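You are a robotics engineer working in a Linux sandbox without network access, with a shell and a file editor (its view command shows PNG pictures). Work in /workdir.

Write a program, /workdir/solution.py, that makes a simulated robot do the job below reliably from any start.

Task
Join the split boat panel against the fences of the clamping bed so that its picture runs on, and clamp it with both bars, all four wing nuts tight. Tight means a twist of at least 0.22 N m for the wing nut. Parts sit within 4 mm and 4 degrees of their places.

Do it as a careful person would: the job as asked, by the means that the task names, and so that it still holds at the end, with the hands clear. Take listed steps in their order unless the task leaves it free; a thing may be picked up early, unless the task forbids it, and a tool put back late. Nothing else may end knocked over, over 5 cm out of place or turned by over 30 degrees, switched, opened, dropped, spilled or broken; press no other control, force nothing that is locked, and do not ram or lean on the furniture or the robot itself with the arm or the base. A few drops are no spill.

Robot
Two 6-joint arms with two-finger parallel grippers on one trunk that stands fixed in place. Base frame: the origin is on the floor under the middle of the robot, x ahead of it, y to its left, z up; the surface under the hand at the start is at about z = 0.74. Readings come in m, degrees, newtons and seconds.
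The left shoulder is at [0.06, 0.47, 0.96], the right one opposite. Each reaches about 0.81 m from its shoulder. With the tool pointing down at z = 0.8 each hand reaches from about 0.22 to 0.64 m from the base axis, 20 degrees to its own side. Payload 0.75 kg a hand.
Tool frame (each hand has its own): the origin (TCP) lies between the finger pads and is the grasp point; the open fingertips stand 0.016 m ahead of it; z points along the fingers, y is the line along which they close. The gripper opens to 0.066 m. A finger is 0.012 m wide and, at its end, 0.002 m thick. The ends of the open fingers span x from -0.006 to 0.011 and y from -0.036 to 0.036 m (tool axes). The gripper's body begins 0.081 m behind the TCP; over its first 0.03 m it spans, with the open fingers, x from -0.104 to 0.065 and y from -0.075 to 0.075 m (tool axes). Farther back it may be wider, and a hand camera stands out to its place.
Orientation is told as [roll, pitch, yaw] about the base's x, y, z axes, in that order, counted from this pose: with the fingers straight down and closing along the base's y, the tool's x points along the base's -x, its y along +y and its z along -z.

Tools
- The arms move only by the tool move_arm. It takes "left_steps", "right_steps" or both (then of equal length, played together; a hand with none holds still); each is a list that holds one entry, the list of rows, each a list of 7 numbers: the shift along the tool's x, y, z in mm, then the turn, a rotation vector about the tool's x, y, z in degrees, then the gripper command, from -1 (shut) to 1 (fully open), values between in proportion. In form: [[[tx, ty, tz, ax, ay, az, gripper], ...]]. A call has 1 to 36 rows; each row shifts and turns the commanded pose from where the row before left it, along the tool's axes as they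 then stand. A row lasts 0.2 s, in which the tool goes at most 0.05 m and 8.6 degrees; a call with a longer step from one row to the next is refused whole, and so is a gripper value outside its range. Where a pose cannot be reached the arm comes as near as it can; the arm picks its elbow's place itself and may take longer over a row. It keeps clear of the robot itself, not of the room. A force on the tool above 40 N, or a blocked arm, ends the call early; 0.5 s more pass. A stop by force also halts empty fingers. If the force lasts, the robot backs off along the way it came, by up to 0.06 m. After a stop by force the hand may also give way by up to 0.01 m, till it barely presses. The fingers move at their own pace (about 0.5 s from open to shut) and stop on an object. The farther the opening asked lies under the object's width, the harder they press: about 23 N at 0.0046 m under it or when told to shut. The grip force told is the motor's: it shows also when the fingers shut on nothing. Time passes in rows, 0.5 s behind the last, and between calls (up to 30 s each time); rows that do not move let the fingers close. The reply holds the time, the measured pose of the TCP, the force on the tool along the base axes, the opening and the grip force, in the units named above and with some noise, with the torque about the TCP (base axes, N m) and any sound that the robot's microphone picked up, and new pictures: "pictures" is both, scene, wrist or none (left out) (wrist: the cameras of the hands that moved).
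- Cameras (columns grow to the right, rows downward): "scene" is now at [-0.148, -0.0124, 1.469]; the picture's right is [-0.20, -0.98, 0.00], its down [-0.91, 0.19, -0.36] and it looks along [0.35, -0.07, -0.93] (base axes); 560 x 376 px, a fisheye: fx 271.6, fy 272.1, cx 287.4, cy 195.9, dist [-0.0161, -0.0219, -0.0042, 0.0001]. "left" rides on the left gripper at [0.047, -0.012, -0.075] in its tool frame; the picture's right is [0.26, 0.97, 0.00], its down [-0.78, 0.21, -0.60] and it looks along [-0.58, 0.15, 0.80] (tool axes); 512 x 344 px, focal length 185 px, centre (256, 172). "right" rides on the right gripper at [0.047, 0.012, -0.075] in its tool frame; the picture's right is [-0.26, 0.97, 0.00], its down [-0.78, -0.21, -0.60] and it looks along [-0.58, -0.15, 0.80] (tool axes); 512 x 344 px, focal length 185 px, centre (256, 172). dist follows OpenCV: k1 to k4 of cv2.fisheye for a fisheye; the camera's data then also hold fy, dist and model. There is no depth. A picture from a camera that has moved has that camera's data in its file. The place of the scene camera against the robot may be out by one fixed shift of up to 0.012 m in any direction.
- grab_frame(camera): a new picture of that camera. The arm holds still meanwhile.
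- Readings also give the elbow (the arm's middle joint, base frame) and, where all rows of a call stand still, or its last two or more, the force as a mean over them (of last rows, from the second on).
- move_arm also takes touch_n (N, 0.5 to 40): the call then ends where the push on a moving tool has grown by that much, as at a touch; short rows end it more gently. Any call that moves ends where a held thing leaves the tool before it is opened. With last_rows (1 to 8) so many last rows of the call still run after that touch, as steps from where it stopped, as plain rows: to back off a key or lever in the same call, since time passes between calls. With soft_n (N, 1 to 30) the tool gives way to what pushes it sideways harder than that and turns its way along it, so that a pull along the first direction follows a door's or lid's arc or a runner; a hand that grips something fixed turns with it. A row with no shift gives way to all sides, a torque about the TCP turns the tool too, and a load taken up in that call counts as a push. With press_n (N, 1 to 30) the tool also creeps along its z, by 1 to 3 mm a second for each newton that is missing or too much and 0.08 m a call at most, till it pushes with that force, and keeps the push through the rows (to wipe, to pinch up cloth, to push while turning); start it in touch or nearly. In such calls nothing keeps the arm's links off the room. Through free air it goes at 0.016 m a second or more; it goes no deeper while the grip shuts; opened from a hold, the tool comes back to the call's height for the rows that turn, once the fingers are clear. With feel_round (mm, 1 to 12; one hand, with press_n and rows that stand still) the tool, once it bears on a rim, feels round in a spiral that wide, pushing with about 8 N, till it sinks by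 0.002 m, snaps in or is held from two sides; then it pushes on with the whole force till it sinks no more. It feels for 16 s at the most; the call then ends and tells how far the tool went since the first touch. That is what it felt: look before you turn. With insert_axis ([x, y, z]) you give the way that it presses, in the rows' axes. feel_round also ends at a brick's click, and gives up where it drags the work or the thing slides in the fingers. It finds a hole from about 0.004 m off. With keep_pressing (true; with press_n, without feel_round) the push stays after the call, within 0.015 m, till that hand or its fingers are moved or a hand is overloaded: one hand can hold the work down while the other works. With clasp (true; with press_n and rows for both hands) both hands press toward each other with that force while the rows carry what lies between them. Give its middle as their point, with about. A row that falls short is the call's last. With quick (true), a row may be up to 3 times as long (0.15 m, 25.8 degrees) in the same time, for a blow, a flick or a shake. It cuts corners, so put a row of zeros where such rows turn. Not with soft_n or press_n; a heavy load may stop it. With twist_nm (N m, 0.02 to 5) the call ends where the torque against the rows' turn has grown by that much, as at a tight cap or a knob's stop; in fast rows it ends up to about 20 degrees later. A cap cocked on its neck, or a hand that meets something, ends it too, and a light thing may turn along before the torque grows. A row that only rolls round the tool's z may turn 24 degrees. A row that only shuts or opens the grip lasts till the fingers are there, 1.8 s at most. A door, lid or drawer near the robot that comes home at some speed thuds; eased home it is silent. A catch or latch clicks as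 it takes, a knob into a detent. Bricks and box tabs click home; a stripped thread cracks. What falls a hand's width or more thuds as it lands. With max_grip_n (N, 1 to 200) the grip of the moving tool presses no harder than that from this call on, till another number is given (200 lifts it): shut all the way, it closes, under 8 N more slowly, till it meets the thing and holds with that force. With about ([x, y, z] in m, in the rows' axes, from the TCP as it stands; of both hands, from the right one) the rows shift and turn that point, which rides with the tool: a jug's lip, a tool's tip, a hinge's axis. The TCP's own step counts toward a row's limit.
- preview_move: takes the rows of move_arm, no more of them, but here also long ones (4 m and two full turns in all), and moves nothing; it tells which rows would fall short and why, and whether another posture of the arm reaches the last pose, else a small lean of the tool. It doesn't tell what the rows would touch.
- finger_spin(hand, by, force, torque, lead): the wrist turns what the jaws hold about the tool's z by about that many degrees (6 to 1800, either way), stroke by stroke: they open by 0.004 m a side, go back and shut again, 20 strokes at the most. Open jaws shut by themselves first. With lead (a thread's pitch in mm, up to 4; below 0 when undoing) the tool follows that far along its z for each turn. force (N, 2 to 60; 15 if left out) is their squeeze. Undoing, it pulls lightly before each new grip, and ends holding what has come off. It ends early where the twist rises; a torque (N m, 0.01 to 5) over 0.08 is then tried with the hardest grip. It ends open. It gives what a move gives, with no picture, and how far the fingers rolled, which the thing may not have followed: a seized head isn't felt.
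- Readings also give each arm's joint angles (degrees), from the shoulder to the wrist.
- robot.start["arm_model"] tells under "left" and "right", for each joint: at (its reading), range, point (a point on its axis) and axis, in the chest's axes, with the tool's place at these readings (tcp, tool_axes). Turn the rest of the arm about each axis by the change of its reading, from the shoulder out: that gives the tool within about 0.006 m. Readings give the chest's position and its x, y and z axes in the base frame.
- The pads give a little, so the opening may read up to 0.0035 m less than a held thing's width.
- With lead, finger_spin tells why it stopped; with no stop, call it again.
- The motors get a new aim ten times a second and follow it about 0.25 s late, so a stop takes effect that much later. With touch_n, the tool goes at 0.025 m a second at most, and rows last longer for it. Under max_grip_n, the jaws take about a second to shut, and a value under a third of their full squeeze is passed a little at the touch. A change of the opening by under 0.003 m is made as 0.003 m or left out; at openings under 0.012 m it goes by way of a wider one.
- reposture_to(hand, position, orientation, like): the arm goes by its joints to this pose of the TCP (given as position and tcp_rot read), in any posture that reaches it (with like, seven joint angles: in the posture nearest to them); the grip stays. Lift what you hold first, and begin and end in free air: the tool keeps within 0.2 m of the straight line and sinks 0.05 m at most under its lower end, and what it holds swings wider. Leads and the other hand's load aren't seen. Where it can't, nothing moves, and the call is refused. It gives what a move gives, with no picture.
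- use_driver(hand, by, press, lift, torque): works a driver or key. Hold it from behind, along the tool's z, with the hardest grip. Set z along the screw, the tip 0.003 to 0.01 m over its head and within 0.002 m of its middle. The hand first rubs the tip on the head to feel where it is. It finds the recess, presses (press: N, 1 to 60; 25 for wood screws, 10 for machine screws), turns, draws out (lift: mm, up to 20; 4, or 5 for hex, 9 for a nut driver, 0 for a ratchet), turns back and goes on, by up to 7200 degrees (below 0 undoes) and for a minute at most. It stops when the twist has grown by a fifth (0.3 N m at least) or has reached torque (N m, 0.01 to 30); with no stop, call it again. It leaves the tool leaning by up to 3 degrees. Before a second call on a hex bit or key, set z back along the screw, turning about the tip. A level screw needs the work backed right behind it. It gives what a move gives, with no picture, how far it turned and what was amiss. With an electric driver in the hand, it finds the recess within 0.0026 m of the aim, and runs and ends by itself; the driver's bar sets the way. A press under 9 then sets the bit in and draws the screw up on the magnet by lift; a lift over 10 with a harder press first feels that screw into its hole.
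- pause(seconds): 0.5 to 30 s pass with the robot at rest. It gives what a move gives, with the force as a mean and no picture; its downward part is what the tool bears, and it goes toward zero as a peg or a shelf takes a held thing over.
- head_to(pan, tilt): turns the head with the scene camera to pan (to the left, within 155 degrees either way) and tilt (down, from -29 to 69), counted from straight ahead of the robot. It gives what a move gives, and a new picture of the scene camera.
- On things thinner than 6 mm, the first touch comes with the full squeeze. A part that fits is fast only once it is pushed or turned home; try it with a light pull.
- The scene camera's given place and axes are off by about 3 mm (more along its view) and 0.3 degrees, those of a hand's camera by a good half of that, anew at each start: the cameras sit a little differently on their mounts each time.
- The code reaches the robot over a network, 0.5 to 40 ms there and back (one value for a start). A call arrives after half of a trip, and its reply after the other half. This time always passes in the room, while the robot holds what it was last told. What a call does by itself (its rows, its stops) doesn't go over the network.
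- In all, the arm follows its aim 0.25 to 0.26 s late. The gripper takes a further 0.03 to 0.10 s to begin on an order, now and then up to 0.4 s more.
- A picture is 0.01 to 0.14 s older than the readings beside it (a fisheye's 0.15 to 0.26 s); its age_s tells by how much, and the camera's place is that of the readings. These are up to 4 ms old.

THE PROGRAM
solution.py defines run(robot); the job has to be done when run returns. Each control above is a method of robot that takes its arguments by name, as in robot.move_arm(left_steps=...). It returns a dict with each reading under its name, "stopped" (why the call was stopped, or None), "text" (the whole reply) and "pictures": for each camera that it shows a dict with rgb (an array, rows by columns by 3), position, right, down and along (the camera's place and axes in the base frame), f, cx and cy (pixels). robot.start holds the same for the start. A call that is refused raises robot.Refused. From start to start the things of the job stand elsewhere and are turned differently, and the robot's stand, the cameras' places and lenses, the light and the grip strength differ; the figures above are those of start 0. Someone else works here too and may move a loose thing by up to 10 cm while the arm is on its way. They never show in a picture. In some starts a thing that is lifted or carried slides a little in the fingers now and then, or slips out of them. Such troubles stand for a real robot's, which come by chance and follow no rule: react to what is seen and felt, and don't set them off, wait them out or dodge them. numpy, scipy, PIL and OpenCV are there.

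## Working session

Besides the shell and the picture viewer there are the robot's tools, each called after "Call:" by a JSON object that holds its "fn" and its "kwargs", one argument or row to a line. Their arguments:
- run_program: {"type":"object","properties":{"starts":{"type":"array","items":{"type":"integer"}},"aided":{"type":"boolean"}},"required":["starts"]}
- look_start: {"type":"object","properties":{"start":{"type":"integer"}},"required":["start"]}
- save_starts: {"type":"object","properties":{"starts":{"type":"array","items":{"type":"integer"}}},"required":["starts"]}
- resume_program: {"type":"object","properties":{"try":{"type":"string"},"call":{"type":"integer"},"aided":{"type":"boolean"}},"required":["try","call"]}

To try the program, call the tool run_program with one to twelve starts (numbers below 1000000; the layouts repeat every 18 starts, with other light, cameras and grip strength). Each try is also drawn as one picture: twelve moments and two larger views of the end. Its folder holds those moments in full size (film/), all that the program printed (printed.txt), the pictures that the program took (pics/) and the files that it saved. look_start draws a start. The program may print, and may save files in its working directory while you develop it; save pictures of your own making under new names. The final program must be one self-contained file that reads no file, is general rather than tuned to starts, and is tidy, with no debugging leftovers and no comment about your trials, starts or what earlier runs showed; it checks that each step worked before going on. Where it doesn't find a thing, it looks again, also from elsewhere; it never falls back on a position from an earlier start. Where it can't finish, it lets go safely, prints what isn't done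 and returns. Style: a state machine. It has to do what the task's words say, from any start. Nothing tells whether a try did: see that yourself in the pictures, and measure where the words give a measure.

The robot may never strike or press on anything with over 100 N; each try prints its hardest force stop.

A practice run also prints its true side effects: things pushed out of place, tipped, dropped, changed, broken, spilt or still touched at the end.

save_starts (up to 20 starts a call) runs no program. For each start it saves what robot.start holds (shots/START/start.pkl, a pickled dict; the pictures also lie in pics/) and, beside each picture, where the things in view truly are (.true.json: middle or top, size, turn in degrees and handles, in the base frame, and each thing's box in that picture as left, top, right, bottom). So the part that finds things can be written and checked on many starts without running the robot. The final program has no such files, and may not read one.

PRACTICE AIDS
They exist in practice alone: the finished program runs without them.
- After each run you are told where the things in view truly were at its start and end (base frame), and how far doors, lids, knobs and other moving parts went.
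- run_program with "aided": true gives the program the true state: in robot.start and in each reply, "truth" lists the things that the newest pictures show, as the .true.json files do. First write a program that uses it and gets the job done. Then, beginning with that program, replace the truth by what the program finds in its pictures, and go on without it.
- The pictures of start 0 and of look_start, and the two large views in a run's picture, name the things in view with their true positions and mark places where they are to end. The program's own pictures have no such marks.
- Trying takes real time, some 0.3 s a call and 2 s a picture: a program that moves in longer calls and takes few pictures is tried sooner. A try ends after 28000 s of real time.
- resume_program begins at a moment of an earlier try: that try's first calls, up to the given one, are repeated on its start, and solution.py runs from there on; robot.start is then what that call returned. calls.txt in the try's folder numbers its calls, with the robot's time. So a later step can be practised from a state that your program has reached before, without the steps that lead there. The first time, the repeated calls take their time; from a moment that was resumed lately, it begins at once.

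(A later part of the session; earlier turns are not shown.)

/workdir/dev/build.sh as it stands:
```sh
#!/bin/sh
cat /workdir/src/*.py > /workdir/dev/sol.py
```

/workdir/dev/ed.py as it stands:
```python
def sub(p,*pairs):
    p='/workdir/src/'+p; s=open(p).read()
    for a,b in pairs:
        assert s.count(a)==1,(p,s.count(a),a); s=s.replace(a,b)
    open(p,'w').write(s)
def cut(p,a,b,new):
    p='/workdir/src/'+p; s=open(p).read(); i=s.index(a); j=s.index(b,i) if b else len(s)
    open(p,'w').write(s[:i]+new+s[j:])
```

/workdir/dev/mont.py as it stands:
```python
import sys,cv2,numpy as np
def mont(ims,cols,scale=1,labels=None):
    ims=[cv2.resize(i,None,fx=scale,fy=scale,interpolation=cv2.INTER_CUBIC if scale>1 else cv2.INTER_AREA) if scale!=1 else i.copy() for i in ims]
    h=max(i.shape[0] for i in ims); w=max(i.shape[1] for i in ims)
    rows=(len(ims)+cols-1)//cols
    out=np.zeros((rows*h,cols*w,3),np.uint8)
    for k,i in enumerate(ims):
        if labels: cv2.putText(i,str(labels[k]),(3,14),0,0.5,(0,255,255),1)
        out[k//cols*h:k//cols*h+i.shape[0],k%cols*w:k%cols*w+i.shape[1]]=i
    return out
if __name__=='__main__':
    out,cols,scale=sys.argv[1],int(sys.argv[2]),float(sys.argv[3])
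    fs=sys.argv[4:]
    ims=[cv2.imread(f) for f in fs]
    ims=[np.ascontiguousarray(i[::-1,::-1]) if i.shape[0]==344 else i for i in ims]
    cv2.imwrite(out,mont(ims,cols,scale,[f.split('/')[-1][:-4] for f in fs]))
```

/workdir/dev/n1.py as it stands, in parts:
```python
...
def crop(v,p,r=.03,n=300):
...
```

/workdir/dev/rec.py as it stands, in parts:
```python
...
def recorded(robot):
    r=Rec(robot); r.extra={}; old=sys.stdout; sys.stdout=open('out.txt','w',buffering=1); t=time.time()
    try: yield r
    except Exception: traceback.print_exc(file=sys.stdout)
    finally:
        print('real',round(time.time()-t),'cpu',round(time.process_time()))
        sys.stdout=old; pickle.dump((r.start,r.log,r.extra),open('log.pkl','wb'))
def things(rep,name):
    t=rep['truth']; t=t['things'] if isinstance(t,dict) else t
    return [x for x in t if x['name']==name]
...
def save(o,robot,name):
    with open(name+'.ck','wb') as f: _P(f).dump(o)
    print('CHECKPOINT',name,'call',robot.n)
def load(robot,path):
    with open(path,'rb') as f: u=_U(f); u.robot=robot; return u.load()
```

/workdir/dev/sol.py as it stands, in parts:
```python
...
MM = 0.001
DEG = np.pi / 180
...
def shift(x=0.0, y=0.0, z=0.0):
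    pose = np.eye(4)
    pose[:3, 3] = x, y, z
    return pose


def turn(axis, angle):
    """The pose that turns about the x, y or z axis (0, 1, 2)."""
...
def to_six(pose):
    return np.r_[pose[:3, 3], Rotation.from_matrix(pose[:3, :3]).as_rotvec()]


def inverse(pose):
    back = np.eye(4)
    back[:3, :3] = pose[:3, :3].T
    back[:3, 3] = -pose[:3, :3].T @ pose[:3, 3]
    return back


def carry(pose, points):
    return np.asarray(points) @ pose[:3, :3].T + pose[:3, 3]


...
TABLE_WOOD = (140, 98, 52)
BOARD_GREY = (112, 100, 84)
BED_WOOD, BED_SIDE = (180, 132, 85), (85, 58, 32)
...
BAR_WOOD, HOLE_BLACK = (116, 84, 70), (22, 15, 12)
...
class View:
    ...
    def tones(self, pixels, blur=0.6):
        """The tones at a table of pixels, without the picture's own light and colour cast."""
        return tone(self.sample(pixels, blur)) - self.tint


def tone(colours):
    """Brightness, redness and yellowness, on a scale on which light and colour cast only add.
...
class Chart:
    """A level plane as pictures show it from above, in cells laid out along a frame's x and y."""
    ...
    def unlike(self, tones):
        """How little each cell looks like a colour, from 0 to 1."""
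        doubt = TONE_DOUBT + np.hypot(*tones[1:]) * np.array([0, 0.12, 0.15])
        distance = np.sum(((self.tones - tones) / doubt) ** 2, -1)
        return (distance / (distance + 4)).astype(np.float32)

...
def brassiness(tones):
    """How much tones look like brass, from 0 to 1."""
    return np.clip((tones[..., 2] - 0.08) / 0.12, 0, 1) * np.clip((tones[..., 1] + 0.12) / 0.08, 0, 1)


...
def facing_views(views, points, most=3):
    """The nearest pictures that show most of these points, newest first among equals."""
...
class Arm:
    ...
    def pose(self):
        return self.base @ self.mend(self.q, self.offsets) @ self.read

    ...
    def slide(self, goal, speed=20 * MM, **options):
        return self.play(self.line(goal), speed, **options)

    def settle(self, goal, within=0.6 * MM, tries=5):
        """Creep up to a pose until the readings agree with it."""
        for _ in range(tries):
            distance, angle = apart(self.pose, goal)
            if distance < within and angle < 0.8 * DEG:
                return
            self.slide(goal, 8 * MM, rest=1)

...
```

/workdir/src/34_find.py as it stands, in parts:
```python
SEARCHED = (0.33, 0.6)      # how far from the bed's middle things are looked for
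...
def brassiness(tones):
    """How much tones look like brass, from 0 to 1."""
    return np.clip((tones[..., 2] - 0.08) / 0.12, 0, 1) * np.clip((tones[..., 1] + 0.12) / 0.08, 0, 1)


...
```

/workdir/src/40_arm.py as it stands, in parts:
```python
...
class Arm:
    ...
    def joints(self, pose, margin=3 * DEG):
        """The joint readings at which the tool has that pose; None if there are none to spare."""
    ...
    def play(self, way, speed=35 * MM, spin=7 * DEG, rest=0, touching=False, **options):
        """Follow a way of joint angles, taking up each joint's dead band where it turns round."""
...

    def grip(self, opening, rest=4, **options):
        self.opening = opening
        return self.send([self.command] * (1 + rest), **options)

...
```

```bash
cd /workdir; python3 - <<'E'
import sys; sys.path.insert(0,'dev')
from ed import *
sub('40_arm.py',("    def grip(self, opening","""    def finely(self, goal, point):
        \"\"\"Joint angles that put a point of the tool where a pose has it, with the shoulder kept still.\"\"\"
        def error(change):
            tool = self.tool(self.q + np.insert(change, 1, 0))
            return np.r_[carry(tool, point) - carry(goal, point), to_six(inverse(goal) @ tool)[3:] * 0.02]

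        near = self.joints(goal, margin=-1.0)
        change = least_squares(error, np.delete(near - self.q, 1), method='lm').x
        return self.q + np.insert(change, 1, 0)

    def nudge(self, goal, point, within=0.3 * MM, tries=4):
        \"\"\"Mend a small error of a point's place; the shoulder is the joint that sticks most.\"\"\"
        for _ in range(tries):
            error = carry(self.pose, point) - carry(goal, point)
            if np.linalg.norm(error * (1, 1, 0.4)) < within:
                return
            self.slack[1] = 0
            self.play([self.finely(goal, point)], 4 * MM, rest=1)

    def grip(self, opening"""))
E
sh dev/build.sh; cat > solution.py <<'E'
import sys; sys.path.insert(0,'/workdir/dev')
from dbg import *
from rec import *
def run(robot):
  with recorded(robot) as robot:
    c,nut,H=load(robot,'/workdir/runs/012_start2/hover.ck'); L,R=c.arms
    nut.grip[0,3]=.0034; P=nut.grip[:3,3]
    def say(tag,r=None):
        p=R.pose; n=p@nut.grip
        print(tag,'nut',(n[:3,3]-[-.055,-.115,.069])/MM,'roll',round(R.q[5]/DEG),'lead',(R.command-R.q-R.bias)/DEG,'F',R.force,'Mz',R.moment[2],'w',R.width,r and r['stopped'] or '',r and [l for l in r['text'].split('\n') if not l.startswith(('left_','right_','right j','chest','head p','time_s'))] or '')
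    def shot(tag=''):
        r=robot.grab_frame(camera='right'); print('   ',tag,'TRUTH',[(x['centre'],x['yaw'],x['tilt']) for x in things(r,'wing nut') if abs(x['centre'][1]+.06)<.1])
    N=H@nut.grip; N[:3,3]=[-.055+.0006,-.115+.0006,.069]
    def at(dx,dy,dz,yaw=0): return shift(dx*MM,dy*MM,dz*MM)@N@turn(2,yaw*DEG)@inverse(nut.grip)
    for dz in (4,2):
        for k in range(3): R.nudge(at(0,0,dz),P,tries=1); say(f'over {dz}')
    for dz in (1,0,-1,-2,-3):
        R.play([R.finely(at(0,0,dz),P)],4*MM,rest=1,touching=True); say(f'down {dz}')
    shot()
    for k in range(1,9):
        R.play([R.finely(at(0,0,-3-k*.2,-30*k),P)],4*MM,rest=1,touching=True); say(f'turn {k}')
        if k%2==0: shot()
    save((c,nut,H),robot,'on')
E
```

```text
(no output)
```

Call:
{"fn": "resume_program", "kwargs": {
  "try": "012_start2",
  "call": 24,
  "aided": true
}}

```text
start 2: the program ran to its end; ended at 53 s after 23 calls; force stops 0; side effects: clamp nut4 is still touched; picture: runs/014_start2/film.png
truly, at the start (base frame, m): sun piece middle [0.573, -0.347, 0.762], turned -172.0 degrees; red sail piece middle [0.478, 0.266, 0.762], turned -90.0 degrees; white sail piece middle [0.478, -0.15, 0.762], turned -90.0 degrees; sprig piece middle [0.478, 0.352, 0.762], turned -90.0 degrees; clamping bar middle [0.301, 0.331, 0.762], turned 98.0 degrees; clamping bar middle [0.318, -0.105, 0.762], turned -90.0 degrees; wing nut middle [0.473, -0.318, 0.761], turned 123.0 degrees; wing nut middle [0.397, 0.462, 0.752], turned 1.0 degrees; wing nut middle [0.413, -0.31, 0.764], turned -90.0 degrees; clamping bed middle [0.473, 0.055, 0.786], turned -90.0 degrees; clamp work board middle [0.443, 0.055, 0.749], turned -90.0 degrees; blue work t-shirt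 middle [0.482, 0.603, 0.784], its own corners (two of the hem, then the upper outer ends) [[0.576, 0.611, 0.744], [0.471, 0.584, 0.742], [0.562, 0.731, 0.752], [0.551, 0.543, 0.741]], the middle of its top edge [0.372, 0.634, 0.744], 12% lying open; clamp leaflet middle [0.737, 0.006, 0.873], turned -90.0 degrees
truly, at the end (base frame, m): sun piece middle [0.573, -0.347, 0.762], turned -172.0 degrees; red sail piece middle [0.478, 0.266, 0.762], turned -90.0 degrees; white sail piece middle [0.478, -0.15, 0.762], turned -90.0 degrees; sprig piece middle [0.478, 0.352, 0.762], turned -90.0 degrees; clamping bar middle [0.301, 0.331, 0.762], turned 98.0 degrees; clamping bar middle [0.318, -0.105, 0.762], turned -90.0 degrees; wing nut middle [0.482, 0.44, 0.761], turned -90.0 degrees; wing nut middle [0.473, -0.318, 0.761], turned 123.0 degrees; wing nut middle [0.397, 0.463, 0.752], turned 1.0 degrees; wing nut middle [0.418, -0.059, 0.83], turned -139.0 degrees; clamp work board middle [0.443, 0.055, 0.749], turned -90.0 degrees; clamping bed middle [0.473, 0.056, 0.786], turned -90.0 degrees; blue work t-shirt middle [0.482, 0.603, 0.784], its own corners (two of the hem, then the upper outer ends) [[0.576, 0.611, 0.744], [0.471, 0.584, 0.742], [0.562, 0.731, 0.752], [0.551, 0.543, 0.741]], the middle of its top edge [0.372, 0.634, 0.744], 12% lying open; clamp leaflet middle [0.737, 0.006, 0.873], turned -90.0 degrees
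```

```bash
cd /workdir; cat runs/014*/out.txt
```

```text
over 4 nut [1.91 1.56 7.21] roll -142 lead [ 0.12  0.06  0.3  -0.1  -0.12  0.03] F [6.4 6.9 0.5] Mz 0.02 w 0.0408  
over 4 nut [-0.43  0.66  2.74] roll -142 lead [ 0.04 -0.03  0.11 -0.1   0.    0.  ] F [7.2 8.1 0.9] Mz -0.01 w 0.0408  
over 4 nut [0.06 0.17 2.74] roll -142 lead [-0.12  0.01 -0.3  -0.1   0.12  0.08] F [-4.1 -4.9 -2.9] Mz -0.01 w 0.0408  
over 2 nut [0.88 0.31 2.13] roll -142 lead [-0.06 -0.07  0.3  -0.1  -0.12  0.08] F [-3.  -3.6 -1.7] Mz 0.07 w 0.0408  
over 2 nut [0.79 0.51 2.14] roll -142 lead [ 0.12 -0.02  0.3  -0.1  -0.12  0.08] F [-0.5 -0.7 -1.5] Mz -0.01 w 0.0408  
over 2 nut [0.79 0.51 2.14] roll -142 lead [ 0.12 -0.02  0.3  -0.1  -0.12  0.08] F [-0.5 -0.7 -1.5] Mz -0.01 w 0.0408  
down 1 nut [0.79 0.51 2.14] roll -142 lead [ 0.12 -0.02  0.53 -0.14 -0.42  0.08] F [ 0.6  1.3 -1.1] Mz 0.01 w 0.0408  
down 0 nut [0.93 1.   1.74] roll -142 lead [ 0.11  0.09  0.44  0.02 -0.25  0.09] F [6.  7.2 1.7] Mz 0.05 w 0.0408  
down -1 nut [ 0.01  1.51 -0.15] roll -142 lead [ 0.01 -0.11  0.63  0.02 -0.45 -0.02] F [3.4 3.7 0.5] Mz 0.07 w 0.0408  
down -2 nut [ 0.09  1.64 -0.46] roll -142 lead [ 0.07 -0.02  0.62 -0.26 -0.44  0.07] F [0.9 2.4 0.2] Mz 0.04 w 0.0408  
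down -3 nut [ 0.33  1.54 -0.75] roll -142 lead [-0.17  0.01  0.69  0.   -0.55 -0.14] F [5.4 7.  0.9] Mz 0.06 w 0.0408  
     TRUTH [([0.418, -0.059, 0.832], 101.0, 1)]
turn 1 nut [ 0.57  1.07 -1.96] roll -112 lead [-0.16  0.07  0.38  0.05 -0.19 -0.12] F [ 9.2 11.3  6. ] Mz 0.05 w 0.0408  
turn 2 nut [ 0.4   1.07 -2.02] roll -82 lead [-0.12  0.26  0.05  0.01  0.14  0.09] F [7.3 6.9 2.9] Mz 0.05 w 0.0408  
     TRUTH [([0.418, -0.059, 0.831], 41.0, 0)]
turn 3 nut [ 0.51  1.21 -2.28] roll -52 lead [-0.16  0.18  0.18 -0.03  0.05 -0.02] F [6.2 6.1 3.6] Mz 0.03 w 0.0408  
turn 4 nut [ 0.92  1.15 -2.55] roll -22 lead [-0.16  0.08  0.36  0.1  -0.08  0.17] F [ 9.3 10.7  5. ] Mz 0.06 w 0.0408  
     TRUTH [([0.418, -0.059, 0.831], -19.0, 0)]
turn 5 nut [ 0.79  1.34 -2.86] roll 7 lead [-0.27  0.09  0.31  0.37 -0.    0.53] F [ 9.2 12.2  4.7] Mz 0.1 w 0.0408  
turn 6 nut [ 0.6   1.4  -3.63] roll 38 lead [-0.26  0.02  0.32  0.3  -0.    0.29] F [1.  3.  0.9] Mz 0.07 w 0.0408  
     TRUTH [([0.418, -0.059, 0.831], -79.0, 0)]
turn 7 nut [ 0.5   1.17 -4.06] roll 67 lead [-0.17  0.04  0.22  0.07  0.28  0.54] F [11.1 12.8  3.6] Mz 0.09 w 0.0408  
turn 8 nut [ 0.3   1.58 -3.97] roll 98 lead [-0.14  0.09  0.19 -0.01  0.34  0.15] F [ 2.3  1.5 -1. ] Mz 0.1 w 0.0408  
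     TRUTH [([0.418, -0.059, 0.83], -139.0, 0)]
CHECKPOINT on call 23
real 71 cpu 1
```

```bash
cd /workdir; cat > dev/ex.py <<'E'
from dbg import *
from rec import *
class Ex:
    def __init__(s,robot,c,nut): s.robot,s.c,s.nut=robot,c,nut; s.R=c.arms[1]
    def say(s,tag,r=None):
        R=s.R; n=R.pose@s.nut.grip
        print(tag,'nut',(n[:3,3]-[-.055,-.115,.069])/MM,'roll',round(R.q[5]/DEG),'lead',(R.command-R.q-R.bias)/DEG,'Fz',R.force[2],'Mz',R.moment[2],'w',R.width,r and r['stopped'] or '',r and [l for l in r['text'].split('\n') if not l.startswith(('left_','right_','right j','chest','head p','time_s'))] or '')
    def shot(s,tag=''):
        r=s.robot.grab_frame(camera='right'); t=[(x['centre'],x['yaw'],x['tilt']) for x in things(r,'wing nut') if abs(x['centre'][1]+.06)<.1]; print('   ',tag,'TRUTH',t); return t
E
cat > solution.py <<'E'
import sys; sys.path.insert(0,'/workdir/dev')
from ex import *
def run(robot):
  with recorded(robot) as robot:
    c,nut,H=load(robot,'/workdir/runs/014_start2/on.ck'); L,R=c.arms; e=Ex(robot,c,nut); say,shot=e.say,e.shot; P=nut.grip[:3,3]
    N=H@nut.grip; N[:3,3]=[-.055+.0006,-.115+.0009,.069]
    def at(dx,dy,dz,yaw=0): return shift(dx*MM,dy*MM,dz*MM)@N@turn(2,yaw*DEG)@inverse(nut.grip)
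    z=-3.5
    for k in range(8):
        R.grip(.054,2)
        R.play([R.finely(at(0,0,z,y),P) for y in np.linspace(-240,-60,7)[1:]],10*MM,8*DEG,rest=1); R.nudge(at(0,0,z,-60),P,.6*MM,2); say('back')
        R.grip(0,3); say('shut')
        R.play([R.finely(at(0,0,z-j/6,y),P) for j,y in enumerate(np.linspace(-60,-240,7)[1:])],10*MM,8*DEG,rest=1,touching=True); say('turned'); t=shot(); z=(t[0][0][2]-.833)/MM-1
    save((c,nut,H,z),robot,'on')
E
```

```text
(no output)
```

Call:
{"fn": "resume_program", "kwargs": {
  "try": "014_start2",
  "call": 47,
  "aided": true
}}

```text
start 2: the program ran to its end; ended at 174 s after 54 calls; force stops 0; side effects: clamp nut4 is still touched; picture: runs/015_start2/film.png
truly, at the start (base frame, m): sun piece middle [0.573, -0.347, 0.762], turned -172.0 degrees; red sail piece middle [0.478, 0.266, 0.762], turned -90.0 degrees; white sail piece middle [0.478, -0.15, 0.762], turned -90.0 degrees; sprig piece middle [0.478, 0.352, 0.762], turned -90.0 degrees; clamping bar middle [0.301, 0.331, 0.762], turned 98.0 degrees; clamping bar middle [0.318, -0.105, 0.762], turned -90.0 degrees; wing nut middle [0.473, -0.318, 0.761], turned 123.0 degrees; wing nut middle [0.397, 0.462, 0.752], turned 1.0 degrees; wing nut middle [0.413, -0.31, 0.764], turned -90.0 degrees; clamping bed middle [0.473, 0.055, 0.786], turned -90.0 degrees; clamp work board middle [0.443, 0.055, 0.749], turned -90.0 degrees; blue work t-shirt middle [0.482, 0.603, 0.784], its own corners (two of the hem, then the upper outer ends) [[0.576, 0.611, 0.744], [0.471, 0.584, 0.742], [0.562, 0.731, 0.752], [0.551, 0.543, 0.741]], the middle of its top edge [0.372, 0.634, 0.744], 12% lying open; clamp leaflet middle [0.737, 0.006, 0.873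], turned -90.0 degrees
truly, at the end (base frame, m): sun piece middle [0.572, -0.347, 0.762], turned -172.0 degrees; red sail piece middle [0.478, 0.266, 0.762], turned -90.0 degrees; white sail piece middle [0.478, -0.15, 0.762], turned -90.0 degrees; sprig piece middle [0.478, 0.352, 0.762], turned -90.0 degrees; clamping bar middle [0.301, 0.331, 0.762], turned 98.0 degrees; clamping bar middle [0.318, -0.105, 0.762], turned -90.0 degrees; wing nut middle [0.482, 0.44, 0.761], turned -90.0 degrees; wing nut middle [0.473, -0.318, 0.761], turned 123.0 degrees; wing nut middle [0.397, 0.463, 0.752], turned 1.0 degrees; wing nut middle [0.417, -0.06, 0.825], turned -137.0 degrees; clamping bed middle [0.472, 0.055, 0.786], turned -90.0 degrees; clamp work board middle [0.443, 0.055, 0.749], turned -90.0 degrees; blue work t-shirt middle [0.482, 0.603, 0.784], its own corners (two of the hem, then the upper outer ends) [[0.576, 0.611, 0.744], [0.471, 0.584, 0.742], [0.562, 0.731, 0.752], [0.551, 0.543, 0.741]], the middle of its top edge [0.372, 0.634, 0.744], 12% lying open; clamp leaflet middle [0.737, 0.006, 0.873], turned -90.0 degrees
```

```bash
cd /workdir; tail -3 runs/014*/calls.txt; cat runs/015*/out.txt
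```

```text
45 51.7 s move_arm
46 53.4 s move_arm
47 53.4 s grab_frame
back nut [-0.02  1.04 -3.4 ] roll -82 lead [-0.12  0.01  0.29  0.1  -0.12 -0.08] Fz 0.6 Mz -0.05 w 0.0537  
shut nut [ 0.05  1.02 -3.33] roll -82 lead [-0.03  0.11  0.11 -0.11  0.08  0.18] Fz 1.0 Mz -0.01 w 0.0408  
turned nut [-0.06  0.16 -4.07] roll 97 lead [-0.14  0.14  0.08  0.05  0.1   0.45] Fz -0.6 Mz 0.07 w 0.0408  
     TRUTH [([0.417, -0.061, 0.83], 42.0, 0)]
back nut [-0.25 -0.32 -6.42] roll -82 lead [ 0.12 -0.04 -0.11 -0.1   0.12  0.08] Fz 0.7 Mz -0.04 w 0.054  
shut nut [ 0.11 -0.12 -6.41] roll -82 lead [ 0.09 -0.05 -0.09  0.02  0.2   0.  ] Fz 0.3 Mz 0.0 w 0.0399  
turned nut [ 1.09  0.5  -5.97] roll 97 lead [-0.07 -0.11  0.15 -0.    0.37  0.46] Fz 1.2 Mz 0.04 w 0.0387  
     TRUTH [([0.418, -0.061, 0.833], -137.0, 1)]
back nut [ 0.47 -0.58 -1.71] roll -82 lead [ 0.12  0.03 -0.3  -0.03  0.09  0.08] Fz -2.6 Mz -0.02 w 0.0537  
shut nut [ 0.47 -0.59 -1.71] roll -82 lead [ 0.12  0.03 -0.3  -0.02  0.09 -0.02] Fz -0.2 Mz -0.06 w 0.0408  
turned nut [ 0.64  0.48 -2.08] roll 98 lead [-0.07  0.04  0.19 -0.02  0.17  0.34] Fz 2.5 Mz 0.09 w 0.0408  
     TRUTH [([0.418, -0.06, 0.829], 42.0, 0)]
back nut [-0.16  1.95 -4.22] roll -82 lead [-0.12 -0.07  0.3   0.05 -0.12  0.08] Fz -1.1 Mz 0.03 w 0.054  
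shut nut [-0.19  1.98 -4.33] roll -82 lead [-0.08 -0.07  0.27 -0.06 -0.08  0.15] Fz 2.5 Mz -0.01 w 0.0408  
turned nut [ 0.95 -1.49 -5.58] roll 97 lead [0.06 0.09 0.01 0.05 0.01 0.86] Fz 1.9 Mz 0.07 w 0.0408  
     TRUTH [([0.417, -0.061, 0.828], -137.0, 0)]
back nut [ 0.84  1.31 -5.2 ] roll -82 lead [ 0.05 -0.04 -0.08  0.05 -0.12 -0.08] Fz -1.8 Mz -0.04 w 0.054  
shut nut [ 0.74  1.31 -5.1 ] roll -82 lead [ 0.05 -0.01 -0.1   0.05 -0.12 -0.09] Fz 0.1 Mz -0.02 w 0.0408  
turned nut [ 1.21  0.38 -6.56] roll 98 lead [-0.1  -0.09  0.42  0.17 -0.04 -0.03] Fz 0.4 Mz 0.04 w 0.0408  
     TRUTH [([0.418, -0.06, 0.827], 42.0, 0)]
back nut [ 0.16  1.44 -6.54] roll -82 lead [-0.12  0.07  0.24 -0.09  0.12  0.08] Fz -1.3 Mz 0.03 w 0.054  
shut nut [ 0.19  1.3  -6.53] roll -82 lead [-0.16  0.09  0.22  0.04  0.12 -0.3 ] Fz -0.1 Mz -0.06 w 0.0408  
turned nut [ 1.18  0.05 -7.96] roll 98 lead [-0.04  0.06  0.26  0.06  0.1   0.38] Fz 0.1 Mz 0.07 w 0.0408  
     TRUTH [([0.418, -0.06, 0.827], -138.0, 0)]
back nut [-0.62  0.07 -8.51] roll -82 lead [-0.12  0.02 -0.3  -0.09  0.12  0.08] Fz -2.5 Mz 0.0 w 0.054  
shut nut [-0.42  0.16 -8.21] roll -82 lead [-0.12  0.   -0.21 -0.07  0.05 -0.12] Fz -0.1 Mz 0.01 w 0.0408  
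turned nut [ 0.7  -0.37 -6.96] roll 98 lead [-0.05  0.1   0.28  0.08 -0.17 -0.04] Fz -0.1 Mz 0.05 w 0.0408  
     TRUTH [([0.417, -0.061, 0.826], 41.0, 0)]
back nut [ 0.11  0.93 -7.62] roll -81 lead [ 0.06  0.01  0.3   0.1  -0.04 -0.08] Fz -1.6 Mz -0.04 w 0.054  
shut nut [ 0.05  0.83 -7.61] roll -82 lead [ 0.03  0.02  0.28  0.18 -0.05  0.27] Fz -0.7 Mz 0.0 w 0.0408  
turned nut [ 0.99 -0.3  -8.76] roll 97 lead [-0.02  0.01  0.31  0.08 -0.04  0.8 ] Fz 2.9 Mz 0.08 w 0.0408  
     TRUTH [([0.417, -0.06, 0.825], -137.0, 0)]
CHECKPOINT on call 54
real 288 cpu 2
```

```bash
cd /workdir; cat > solution.py <<'E'
import sys; sys.path.insert(0,'/workdir/dev')
from ex import *
def run(robot):
  with recorded(robot) as robot:
    c,nut,H=load(robot,'/workdir/runs/012_start2/hover.ck'); L,R=c.arms; e=Ex(robot,c,nut); say,shot=e.say,e.shot
    nut.grip[0,3]=.0034; P=nut.grip[:3,3]
    N=H@nut.grip; N[:3,3]=[-.055+.0006,-.115+.0009,.069]
    def at(dx,dy,dz,yaw=0,tilt=0): return shift(dx*MM,dy*MM,dz*MM)@shift(*N[:3,3])@turn(2,yaw*DEG)@turn(2,45*DEG)@turn(1,-tilt*DEG)@turn(2,-45*DEG)@shift(*-N[:3,3])@N@inverse(nut.grip)
    for dx,dy,t in ((0,0,0),(1.1,1.1,0),(1.6,1.6,0),(2.2,2.2,0),(0,0,6),(0,0,10),(0,0,15)):
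        print('=====',dx,dy,t)
        R.slide(at(dx,dy,5,0,t),rest=1); R.settle(at(dx,dy,5,0,t),1.5*MM,2); R.nudge(at(dx,dy,3,0,t),P); say('over')
        for dz in (1,-1,-3): R.play([R.finely(at(dx,dy,dz,0,t),P)],4*MM,rest=1,touching=True)
        say('down'); shot()
        for a in (10,25,50):
            R.play([R.finely(at(dx,dy,-3,-a,t),P)],4*MM,rest=1,touching=True); say(f'turn {a}')
        shot()
        R.play([R.finely(at(dx,dy,3,-50,t),P)],4*MM,rest=1,touching=True); say('pull')
        for a in (25,0,-25):
            R.play([R.finely(at(dx,dy,3,-a,t),P)],4*MM,rest=1,touching=True); say(f'undo {a}')
        if (R.pose@nut.grip)[2,3]<.070: print('stuck'); shot(); break
E
```

```text
(no output)
```

Call:
{"fn": "resume_program", "kwargs": {
  "try": "012_start2",
  "call": 24,
  "aided": true
}}

```text
start 2: the program ran to its end; ended at 161 s after 123 calls; force stops 0; side effects: clamp nut4 is still touched; picture: runs/016_start2/film.png
truly, at the start (base frame, m): sun piece middle [0.573, -0.347, 0.762], turned -172.0 degrees; red sail piece middle [0.478, 0.266, 0.762], turned -90.0 degrees; white sail piece middle [0.478, -0.15, 0.762], turned -90.0 degrees; sprig piece middle [0.478, 0.352, 0.762], turned -90.0 degrees; clamping bar middle [0.301, 0.331, 0.762], turned 98.0 degrees; clamping bar middle [0.318, -0.105, 0.762], turned -90.0 degrees; wing nut middle [0.473, -0.318, 0.761], turned 123.0 degrees; wing nut middle [0.397, 0.462, 0.752], turned 1.0 degrees; wing nut middle [0.413, -0.31, 0.764], turned -90.0 degrees; clamping bed middle [0.473, 0.055, 0.786], turned -90.0 degrees; clamp work board middle [0.443, 0.055, 0.749], turned -90.0 degrees; blue work t-shirt middle [0.482, 0.603, 0.784], its own corners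 (two of the hem, then the upper outer ends) [[0.576, 0.611, 0.744], [0.471, 0.584, 0.742], [0.562, 0.731, 0.752], [0.551, 0.543, 0.741]], the middle of its top edge [0.372, 0.634, 0.744], 12% lying open; clamp leaflet middle [0.737, 0.006, 0.873], turned -90.0 degrees
truly, at the end (base frame, m): sun piece middle [0.573, -0.347, 0.762], turned -172.0 degrees; red sail piece middle [0.478, 0.267, 0.762], turned -90.0 degrees; white sail piece middle [0.478, -0.149, 0.762], turned -90.0 degrees; sprig piece middle [0.478, 0.353, 0.762], turned -90.0 degrees; clamping bar middle [0.301, 0.332, 0.762], turned 98.0 degrees; clamping bar middle [0.318, -0.105, 0.762], turned -90.0 degrees; wing nut middle [0.482, 0.441, 0.761], turned -90.0 degrees; wing nut middle [0.473, -0.318, 0.761], turned 123.0 degrees; wing nut middle [0.397, 0.463, 0.752], turned 1.0 degrees; wing nut middle [0.417, -0.06, 0.831], turned 175.0 degrees; clamping bed middle [0.472, 0.055, 0.786], turned -90.0 degrees; clamp work board middle [0.443, 0.056, 0.749], turned -90.0 degrees; blue work t-shirt middle [0.482, 0.603, 0.784], its own corners (two of the hem, then the upper outer ends) [[0.576, 0.611, 0.744], [0.471, 0.584, 0.742], [0.562, 0.731, 0.752], [0.551, 0.543, 0.741]], the middle of its top edge [0.372, 0.634, 0.744], 12% lying open; clamp leaflet middle [0.737, 0.006, 0.873], turned -90.0 degrees
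```

```bash
cd /workdir; cat runs/016*/out.txt | sed 's/lead \[[^]]*\]//'
```

```text
===== 0 0 0
over nut [0.27 1.15 2.24] roll -142  Fz -3.5 Mz 0.01 w 0.0408  
down nut [ 1.17  1.04 -0.33] roll -142  Fz 0.3 Mz 0.05 w 0.0408  
     TRUTH [([0.418, -0.059, 0.831], 102.0, 0)]
turn 10 nut [ 1.13  0.86 -0.33] roll -132  Fz -0.9 Mz 0.06 w 0.0408  
turn 25 nut [ 0.83  0.15 -0.54] roll -117  Fz 5.1 Mz 0.07 w 0.0408  
turn 50 nut [ 0.82 -0.06 -0.86] roll -92  Fz 5.7 Mz 0.11 w 0.0408  
     TRUTH [([0.418, -0.06, 0.831], 52.0, 0)]
pull nut [-0.09 -0.17  2.92] roll -92  Fz -8.4 Mz 0.07 w 0.0408  
undo 25 nut [0.31 0.53 3.92] roll -116  Fz -7.8 Mz -0.05 w 0.0408  
undo 0 nut [-0.03  0.45  3.04] roll -141  Fz -1.2 Mz -0.08 w 0.0408  
undo -25 nut [-0.01  0.56  3.34] roll -167  Fz -0.5 Mz -0.02 w 0.0408  
===== 1.1 1.1 0
over nut [1.34 0.21 1.63] roll -142  Fz -3.4 Mz 0.0 w 0.0405  
down nut [1.84 0.41 1.37] roll -142  Fz 7.9 Mz -0.02 w 0.0405  
     TRUTH [([0.419, -0.06, 0.832], 112.0, 4)]
turn 10 nut [2.15 0.8  0.97] roll -133  Fz 7.6 Mz 0.06 w 0.0405  
turn 25 nut [1.92 0.64 1.06] roll -117  Fz 5.8 Mz 0.02 w 0.0405  
turn 50 nut [1.56 0.92 0.41] roll -93  Fz 7.9 Mz 0.03 w 0.0405  
     TRUTH [([0.419, -0.059, 0.832], 63.0, 4)]
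pull nut [1.54 0.83 3.21] roll -92  Fz -3.3 Mz 0.08 w 0.0405  
undo 25 nut [1.46 1.76 4.35] roll -117  Fz 1.0 Mz -0.01 w 0.0405  
undo 0 nut [1.21 1.56 3.27] roll -142  Fz -1.7 Mz 0.0 w 0.0405  
undo -25 nut [0.99 1.61 2.77] roll -167  Fz -0.1 Mz -0.05 w 0.0405  
===== 1.6 1.6 0
over nut [2.42 2.4  3.25] roll -142  Fz 0.9 Mz 0.0 w 0.0405  
down nut [2.9  1.32 0.02] roll -140  Fz 9.3 Mz -1.02 w 0.0192  
     TRUTH [([0.419, -0.059, 0.831], 145.0, 0)]
turn 10 nut [3.47 1.08 0.06] roll -134  Fz 6.5 Mz 0.02 w 0.0174  
turn 25 nut [ 3.54  0.64 -0.11] roll -119  Fz 9.9 Mz 0.05 w 0.0171  
turn 50 nut [ 3.3   0.33 -0.53] roll -94  Fz 10.0 Mz 0.11 w 0.0171  
     TRUTH [([0.419, -0.059, 0.831], 105.0, 0)]
pull nut [1.79 0.94 0.04] roll -94  Fz -4.9 Mz 0.06 w 0.0171  
undo 25 nut [1.72 2.04 2.15] roll -119  Fz -3.7 Mz -0.04 w 0.0171  
undo 0 nut [3.27 2.68 4.34] roll -144  Fz 0.6 Mz 0.0 w 0.0171  
undo -25 nut [2.55 2.13 4.25] roll -169  Fz 1.2 Mz 0.01 w 0.0171  
===== 2.2 2.2 0
over nut [2.62 1.93 3.02] roll -142  Fz -2.4 Mz -0.01 w 0.0171  
down nut [5.63 5.91 2.57] roll -142  Fz 7.1 Mz 0.02 w 0.0171  
     TRUTH [([0.422, -0.054, 0.833], 154.0, 2)]
turn 10 nut [6.07 5.37 2.57] roll -132  Fz 6.8 Mz 0.03 w 0.0171  
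turn 25 nut [6.72 4.62 2.67] roll -117  Fz 8.0 Mz 0.05 w 0.0171  
turn 50 nut [8.41 4.06 2.41] roll -92  Fz 7.6 Mz 0.09 w 0.0171  
     TRUTH [([0.425, -0.056, 0.833], 104.0, 1)]
pull nut [5.41 2.46 2.7 ] roll -92  Fz -0.8 Mz 0.03 w 0.0171  
undo 25 nut [3.36 3.94 2.85] roll -117  Fz -2.8 Mz -0.04 w 0.0171  
undo 0 nut [3.91 4.51 4.58] roll -142  Fz -1.4 Mz -0.07 w 0.0171  
undo -25 nut [3.71 3.12 2.99] roll -167  Fz 0.5 Mz 0.02 w 0.0171  
===== 0 0 6
over nut [1.89 1.16 2.72] roll -141  Fz -1.1 Mz 0.03 w 0.0171  
down nut [1.99 0.64 1.72] roll -142  Fz 4.5 Mz 0.04 w 0.0171  
     TRUTH [([0.418, -0.06, 0.831], 158.0, 0)]
turn 10 nut [2.28 0.35 1.64] roll -131  Fz 4.2 Mz 0.08 w 0.0171  
turn 25 nut [2.52 0.1  1.53] roll -115  Fz 4.0 Mz 0.01 w 0.0174  
turn 50 nut [ 2.59 -0.78  1.03] roll -88  Fz 4.6 Mz -0.01 w 0.0174  
     TRUTH [([0.418, -0.06, 0.831], 108.0, 0)]
pull nut [ 2.04 -0.83  1.81] roll -88  Fz -11.7 Mz 0.09 w 0.0174  
undo 25 nut [ 2.35 -0.28  1.54] roll -114  Fz -7.1 Mz -0.02 w 0.0171  
undo 0 nut [2.58 0.58 2.36] roll -141  Fz -8.9 Mz -0.05 w 0.0171  
undo -25 nut [ 2.65 -0.13  5.82] roll -169  Fz 0.2 Mz 0.02 w 0.0  
===== 0 0 10
over nut [1.69 1.42 4.41] roll -142  Fz 5.7 Mz -0.01 w 0.0  
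down nut [2.12 1.83 4.59] roll -141  Fz 12.9 Mz 0.0 w 0.0  
     TRUTH [([0.419, -0.059, 0.831], -162.0, 0)]
turn 10 nut [3.13 1.17 4.79] roll -129  Fz 8.6 Mz 0.0 w 0.0  
turn 25 nut [4.01 0.09 4.92] roll -111  Fz 9.7 Mz 0.02 w 0.0  
turn 50 nut [ 4.41 -0.72  3.58] roll -84  Fz 10.5 Mz -0.06 w 0.0  
     TRUTH [([0.419, -0.059, 0.831], 179.0, 0)]
pull nut [ 4.18 -0.8   3.72] roll -83  Fz 1.7 Mz 0.01 w 0.0  
undo 25 nut [2.64 0.63 3.59] roll -111  Fz -1.1 Mz 0.01 w 0.0  
undo 0 nut [2.61 1.12 3.87] roll -141  Fz -0.2 Mz 0.01 w 0.0  
undo -25 nut [1.77 2.83 4.17] roll -171  Fz 2.4 Mz 0.04 w 0.0  
===== 0 0 15
over nut [1.01 3.51 4.69] roll -140  Fz 6.8 Mz 0.0 w 0.0  
down nut [0.63 3.19 5.11] roll -140  Fz 11.3 Mz 0.02 w 0.0  
     TRUTH [([0.417, -0.06, 0.831], -178.0, 0)]
turn 10 nut [1.79 2.41 5.1 ] roll -127  Fz 12.9 Mz -0.04 w 0.0  
turn 25 nut [3.82 0.66 3.61] roll -108  Fz 8.5 Mz 0.11 w 0.0  
turn 50 nut [3.48 0.25 3.45] roll -79  Fz 9.0 Mz -0.01 w 0.0  
     TRUTH [([0.417, -0.06, 0.831], 169.0, 0)]
pull nut [ 2.65 -0.98  3.89] roll -79  Fz 1.6 Mz 0.15 w 0.0  
undo 25 nut [ 3.45 -1.04  3.78] roll -107  Fz 1.8 Mz 0.04 w 0.0  
undo 0 nut [2.49 0.96 4.48] roll -140  Fz 1.4 Mz -0.04 w 0.0  
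undo -25 nut [1.84 2.44 5.11] roll -174  Fz 3.4 Mz -0.1 w 0.0  
real 377 cpu 2
```

```bash
cd /workdir/dev; cat n1.py; cat > s5.py <<'E'
from n1 import *
M=np.array([[1,0,0],[0,1,1.8],[0,0,1]])
N={2:[(-76,407),(9,385),(0,-373)],6:[(-93,-407),(-55,409),(48,424),(8,-395)],15:[(2,415),(59,-222),(-61,-390)],9:[(95,429),(-4,-357)],14:[(8,383),(-9,-392)]}
ims=[]
for s,P in N.items():
    keep=pickle.load(open(f'/workdir/runs/009_start{s}/log.pkl','rb'))[2]
    for p in P:
        p=np.array([*p,2])*MM
        V=facing_views(keep['survey'],p+SCATTER)
        for v in V[:1]:
            v.tint=np.float32(v.tint@np.linalg.inv(M))
            im,_=crop(v,p,.06,160); t=tone(cv2.GaussianBlur(im[...,::-1].astype(np.float32),(0,0),1.5))-v.tint
            g=lambda d: cv2.cvtColor(np.clip(d,0,255).astype(np.uint8),cv2.COLOR_GRAY2BGR)
            ims.append(np.vstack([im,g(t[...,1]*400+100),g(brassiness(t)*255)]))
            k=t[...,2]>.2; print(s,p*1e3,np.percentile(t[k][:,1],[5,25,50,75,95]),np.percentile(t[k][:,2],[5,50,95]))
cv2.imwrite('/workdir/v/a.png',mont(ims,7))
E
python3 s5.py
```

```text
from dbg import *
keep=pickle.load(open('/workdir/runs/010_start2/log.pkl','rb'))[2]
def crop(v,p,r=.03,n=300):
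    "upright virtual close-up"
    z=unit(p-v.pose[:3,3]); x=unit(np.cross(z,Z)); y=np.cross(z,x); g=np.linspace(-r,r,n)
    P=p+g[None,:,None]*x+g[:,None,None]*y; px=(v.project(P)-.5).astype(np.float32)
    im=cv2.remap(v.rgb[...,::-1],px[...,0],px[...,1],cv2.INTER_CUBIC)
    def proj(Q):
        d=Q-v.pose[:3,3]; Q=v.pose[:3,3]+d*(np.linalg.norm(p-v.pose[:3,3])/(d@z))[...,None]-p
        return (np.stack([Q@x,Q@y],-1)/r+1)/2*(n-1)
    return im,proj
if __name__=='__main__':
    ims=[crop(v,np.array(p)*MM)[0] for p in ([-60,-365,12],[0,-373,9]) for v in keep['v']]
    cv2.imwrite('/workdir/v/a.png',mont(ims,6))
2 [-76. 407.   2.] [0.2  0.22 0.23 0.26 0.32] [0.21 0.25 0.32]
2 [  9. 385.   2.] [0.04 0.04 0.07 0.17 0.27] [0.2  0.22 0.35]
2 [   0. -373.    2.] [-0.07  0.04  0.11  0.16  0.3 ] [0.21 0.28 0.4 ]
6 [ -93. -407.    2.] [-0.06 -0.06 -0.05 -0.05  0.23] [0.2  0.21 0.27]
6 [-55. 409.   2.] [0.17 0.21 0.21 0.24 0.3 ] [0.21 0.26 0.31]
6 [ 48. 424.   2.] [0.31 0.33 0.35 0.36 0.42] [0.2  0.22 0.28]
6 [   8. -395.    2.] [-0.06 -0.06 -0.06 -0.05  0.22] [0.2  0.21 0.24]
15 [  2. 415.   2.] [-0.4  -0.12 -0.03  0.32  0.34] [0.2  0.23 0.31]
15 [  59. -222.    2.] [0.06 0.08 0.15 0.19 0.29] [0.21 0.28 0.34]
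15 [ -61. -390.    2.] [-0.06 -0.05 -0.05  0.05  0.27] [0.2  0.21 0.3 ]
9 [ 95. 429.   2.] [0.16 0.22 0.25 0.27 0.36] [0.21 0.24 0.37]
9 [  -4. -357.    2.] [0.1  0.12 0.15 0.17 0.28] [0.21 0.27 0.37]
14 [  8. 383.   2.] [0.05 0.06 0.07 0.17 0.28] [0.2  0.23 0.35]
14 [  -9. -392.    2.] [-0.06 -0.06  0.09  0.17  0.27] [0.2  0.23 0.32]
```

View /workdir/v/a.png

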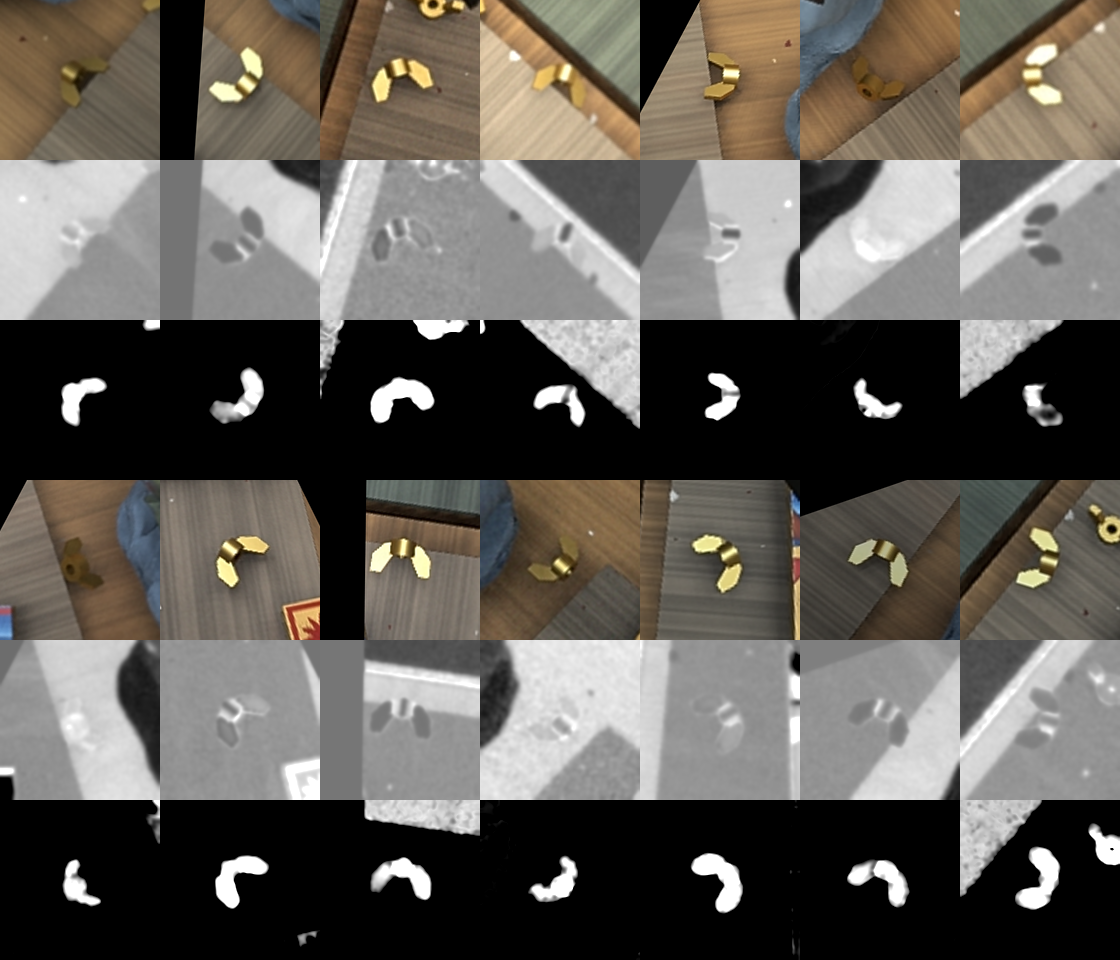

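```bash
cd /workdir/dev; python3 - <<'E'
from ed import *
sub('34_find.py',("    return np.clip((tones[..., 2] - 0.08) / 0.12, 0, 1) * np.clip((tones[..., 1] + 0.12) / 0.08, 0, 1)\n",
"""    bright, red, yellow = np.moveaxis(tones, -1, 0)
    glare = np.maximum(bright - 4.9, 0)
    return np.clip((yellow + 0.1 * glare - 0.08) / 0.12, 0, 1) * np.clip((red + 0.5 * glare + 0.02) / 0.06, 0, 1)
"""))
E
sh build.sh; cat > s6.py <<'E'
from dbg import *
M=np.array([[1,0,0],[0,1,1.8],[0,0,1]]); ims=[]
for s in (2,6,8,9,14,15):
    keep=pickle.load(open(f'/workdir/runs/009_start{s}/log.pkl','rb'))[2]
    V=keep['survey']+[v for _,v,_ in keep['cal']]
    for v in V: v.tint=np.float32(v.tint@np.linalg.inv(M))
    ch=Chart(V,shift(z=.017),SEARCHED,.003)
    ground=np.min([ch.unlike(tone(np.float32(c))) for c in (BOARD_GREY,TABLE_WOOD,BED_WOOD)],0)
    A=np.array([[1 / 3, 1.2, -1.66], [1 / 3, -1.2, 2.66], [1 / 3, 0, -1]])
    rgb=np.clip(np.exp(ch.tones@np.linalg.inv(A))-14,0,255).astype(np.uint8)[...,::-1]
    g=cv2.cvtColor(np.uint8(np.clip(128+160*(np.minimum(ground,.8)-ch.unlike(tone(np.float32(BAR_WOOD)))),0,255)),cv2.COLOR_GRAY2BGR)
    ims.append(np.vstack([rgb[::-1,::-1][40:],g[::-1,::-1][40:]]))
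cv2.imwrite('/workdir/v/a.png',mont(ims,3,1.2))
E
python3 s6.py
```

```text
(no output)
```

View /workdir/v/a.png

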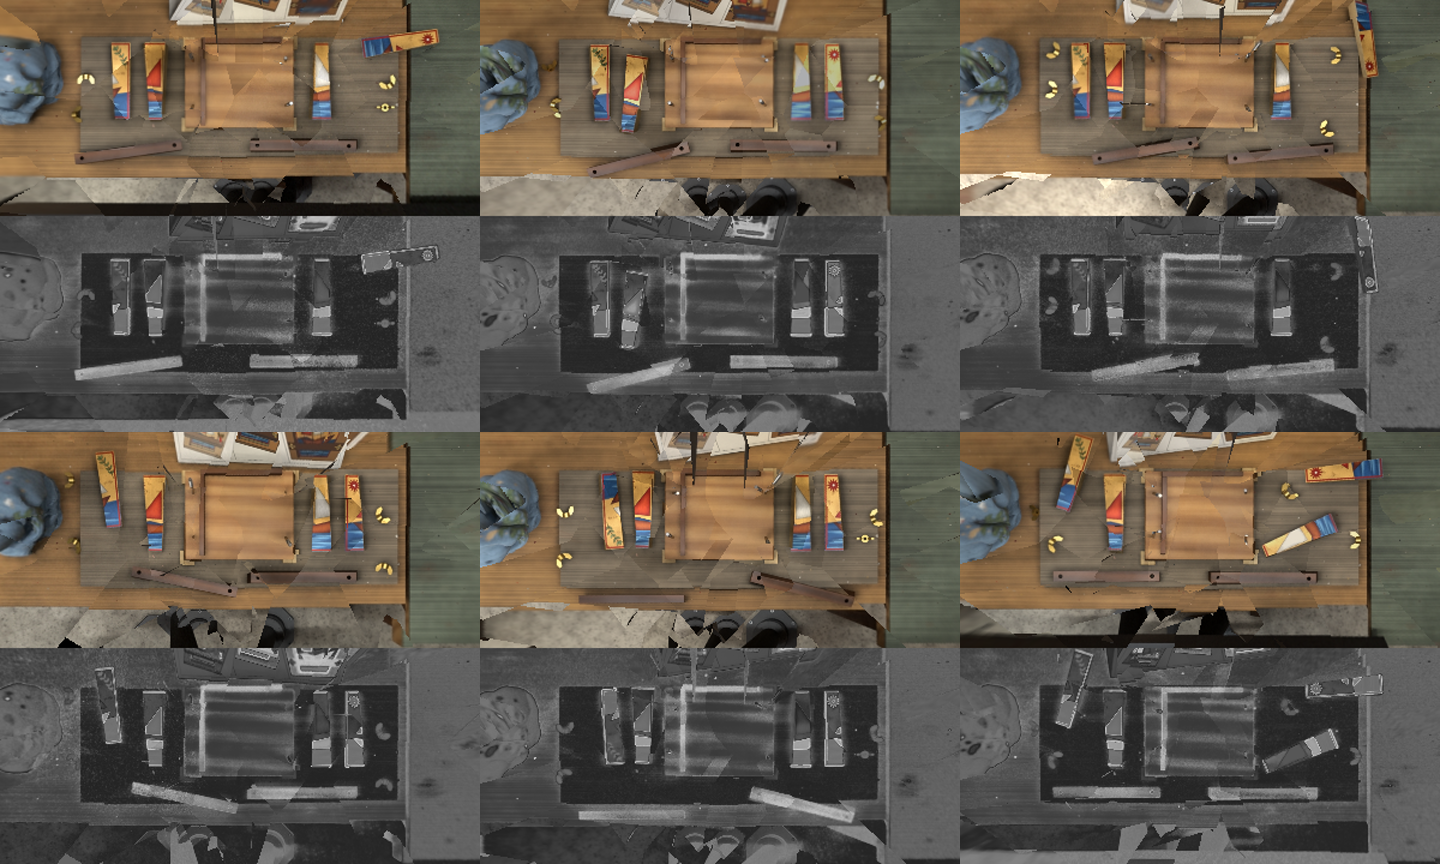

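```bash
cd /workdir/runs; for d in 009_*; do echo $d $(stat -c %y $d/out.txt | cut -c12-19) $(stat -c %y $d/log.pkl | cut -c12-19) $(tail -1 $d/out.txt); done; ls -la 016_start2 | head; nproc; free -g | head -2; ps aux --sort=-%cpu | head -5 | cut -c1-150
```

```text
009_start14 02:17:54 02:17:54 real 200 cpu 16
009_start15 02:17:56 02:17:56 real 201 cpu 18
009_start2 02:18:10 02:18:10 real 193 cpu 14
009_start6 02:17:49 02:17:50 real 194 cpu 16
009_start8 02:17:50 02:17:50 real 195 cpu 16
009_start9 02:18:04 02:18:04 real 186 cpu 14
total 9600
drwxr-xr-x  4 agent agent    4096 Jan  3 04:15 .
drwxr-xr-x 23 agent agent    4096 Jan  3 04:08 ..
-rw-r--r--  1 agent agent    2920 Jan  1  1970 calls.txt
drwxr-xr-x  2 agent agent    4096 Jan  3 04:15 film
-rw-r--r--  1 agent agent 1338794 Jan  1  1970 film.png
-rw-r--r--  1 agent agent 8454562 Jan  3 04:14 log.pkl
-rw-r--r--  1 agent agent    7510 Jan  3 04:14 out.txt
drwxr-xr-x  2 agent agent    4096 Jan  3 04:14 pics
-rw-r--r--  1 agent agent       0 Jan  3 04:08 printed.txt
2
               total        used        free      shared  buff/cache   available
Mem:               3           0           3           0           0           3
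USER       PID %CPU %MEM    VSZ   RSS TTY      STAT START   TIME COMMAND
root         1  0.2  0.3  65524 13224 ?        S<Ll Jan02   0:52 /process_api --firecracker-init --addr 0.0.0.0:2024 --max-ws-buffer-size 32768 --bloc
root      3808  0.1  0.0      0     0 ?        I    04:41   0:00 [kdamond.0]
root      2664  0.0  0.0      0     0 ?        I    02:20   0:00 [kworker/0:0-events]
```

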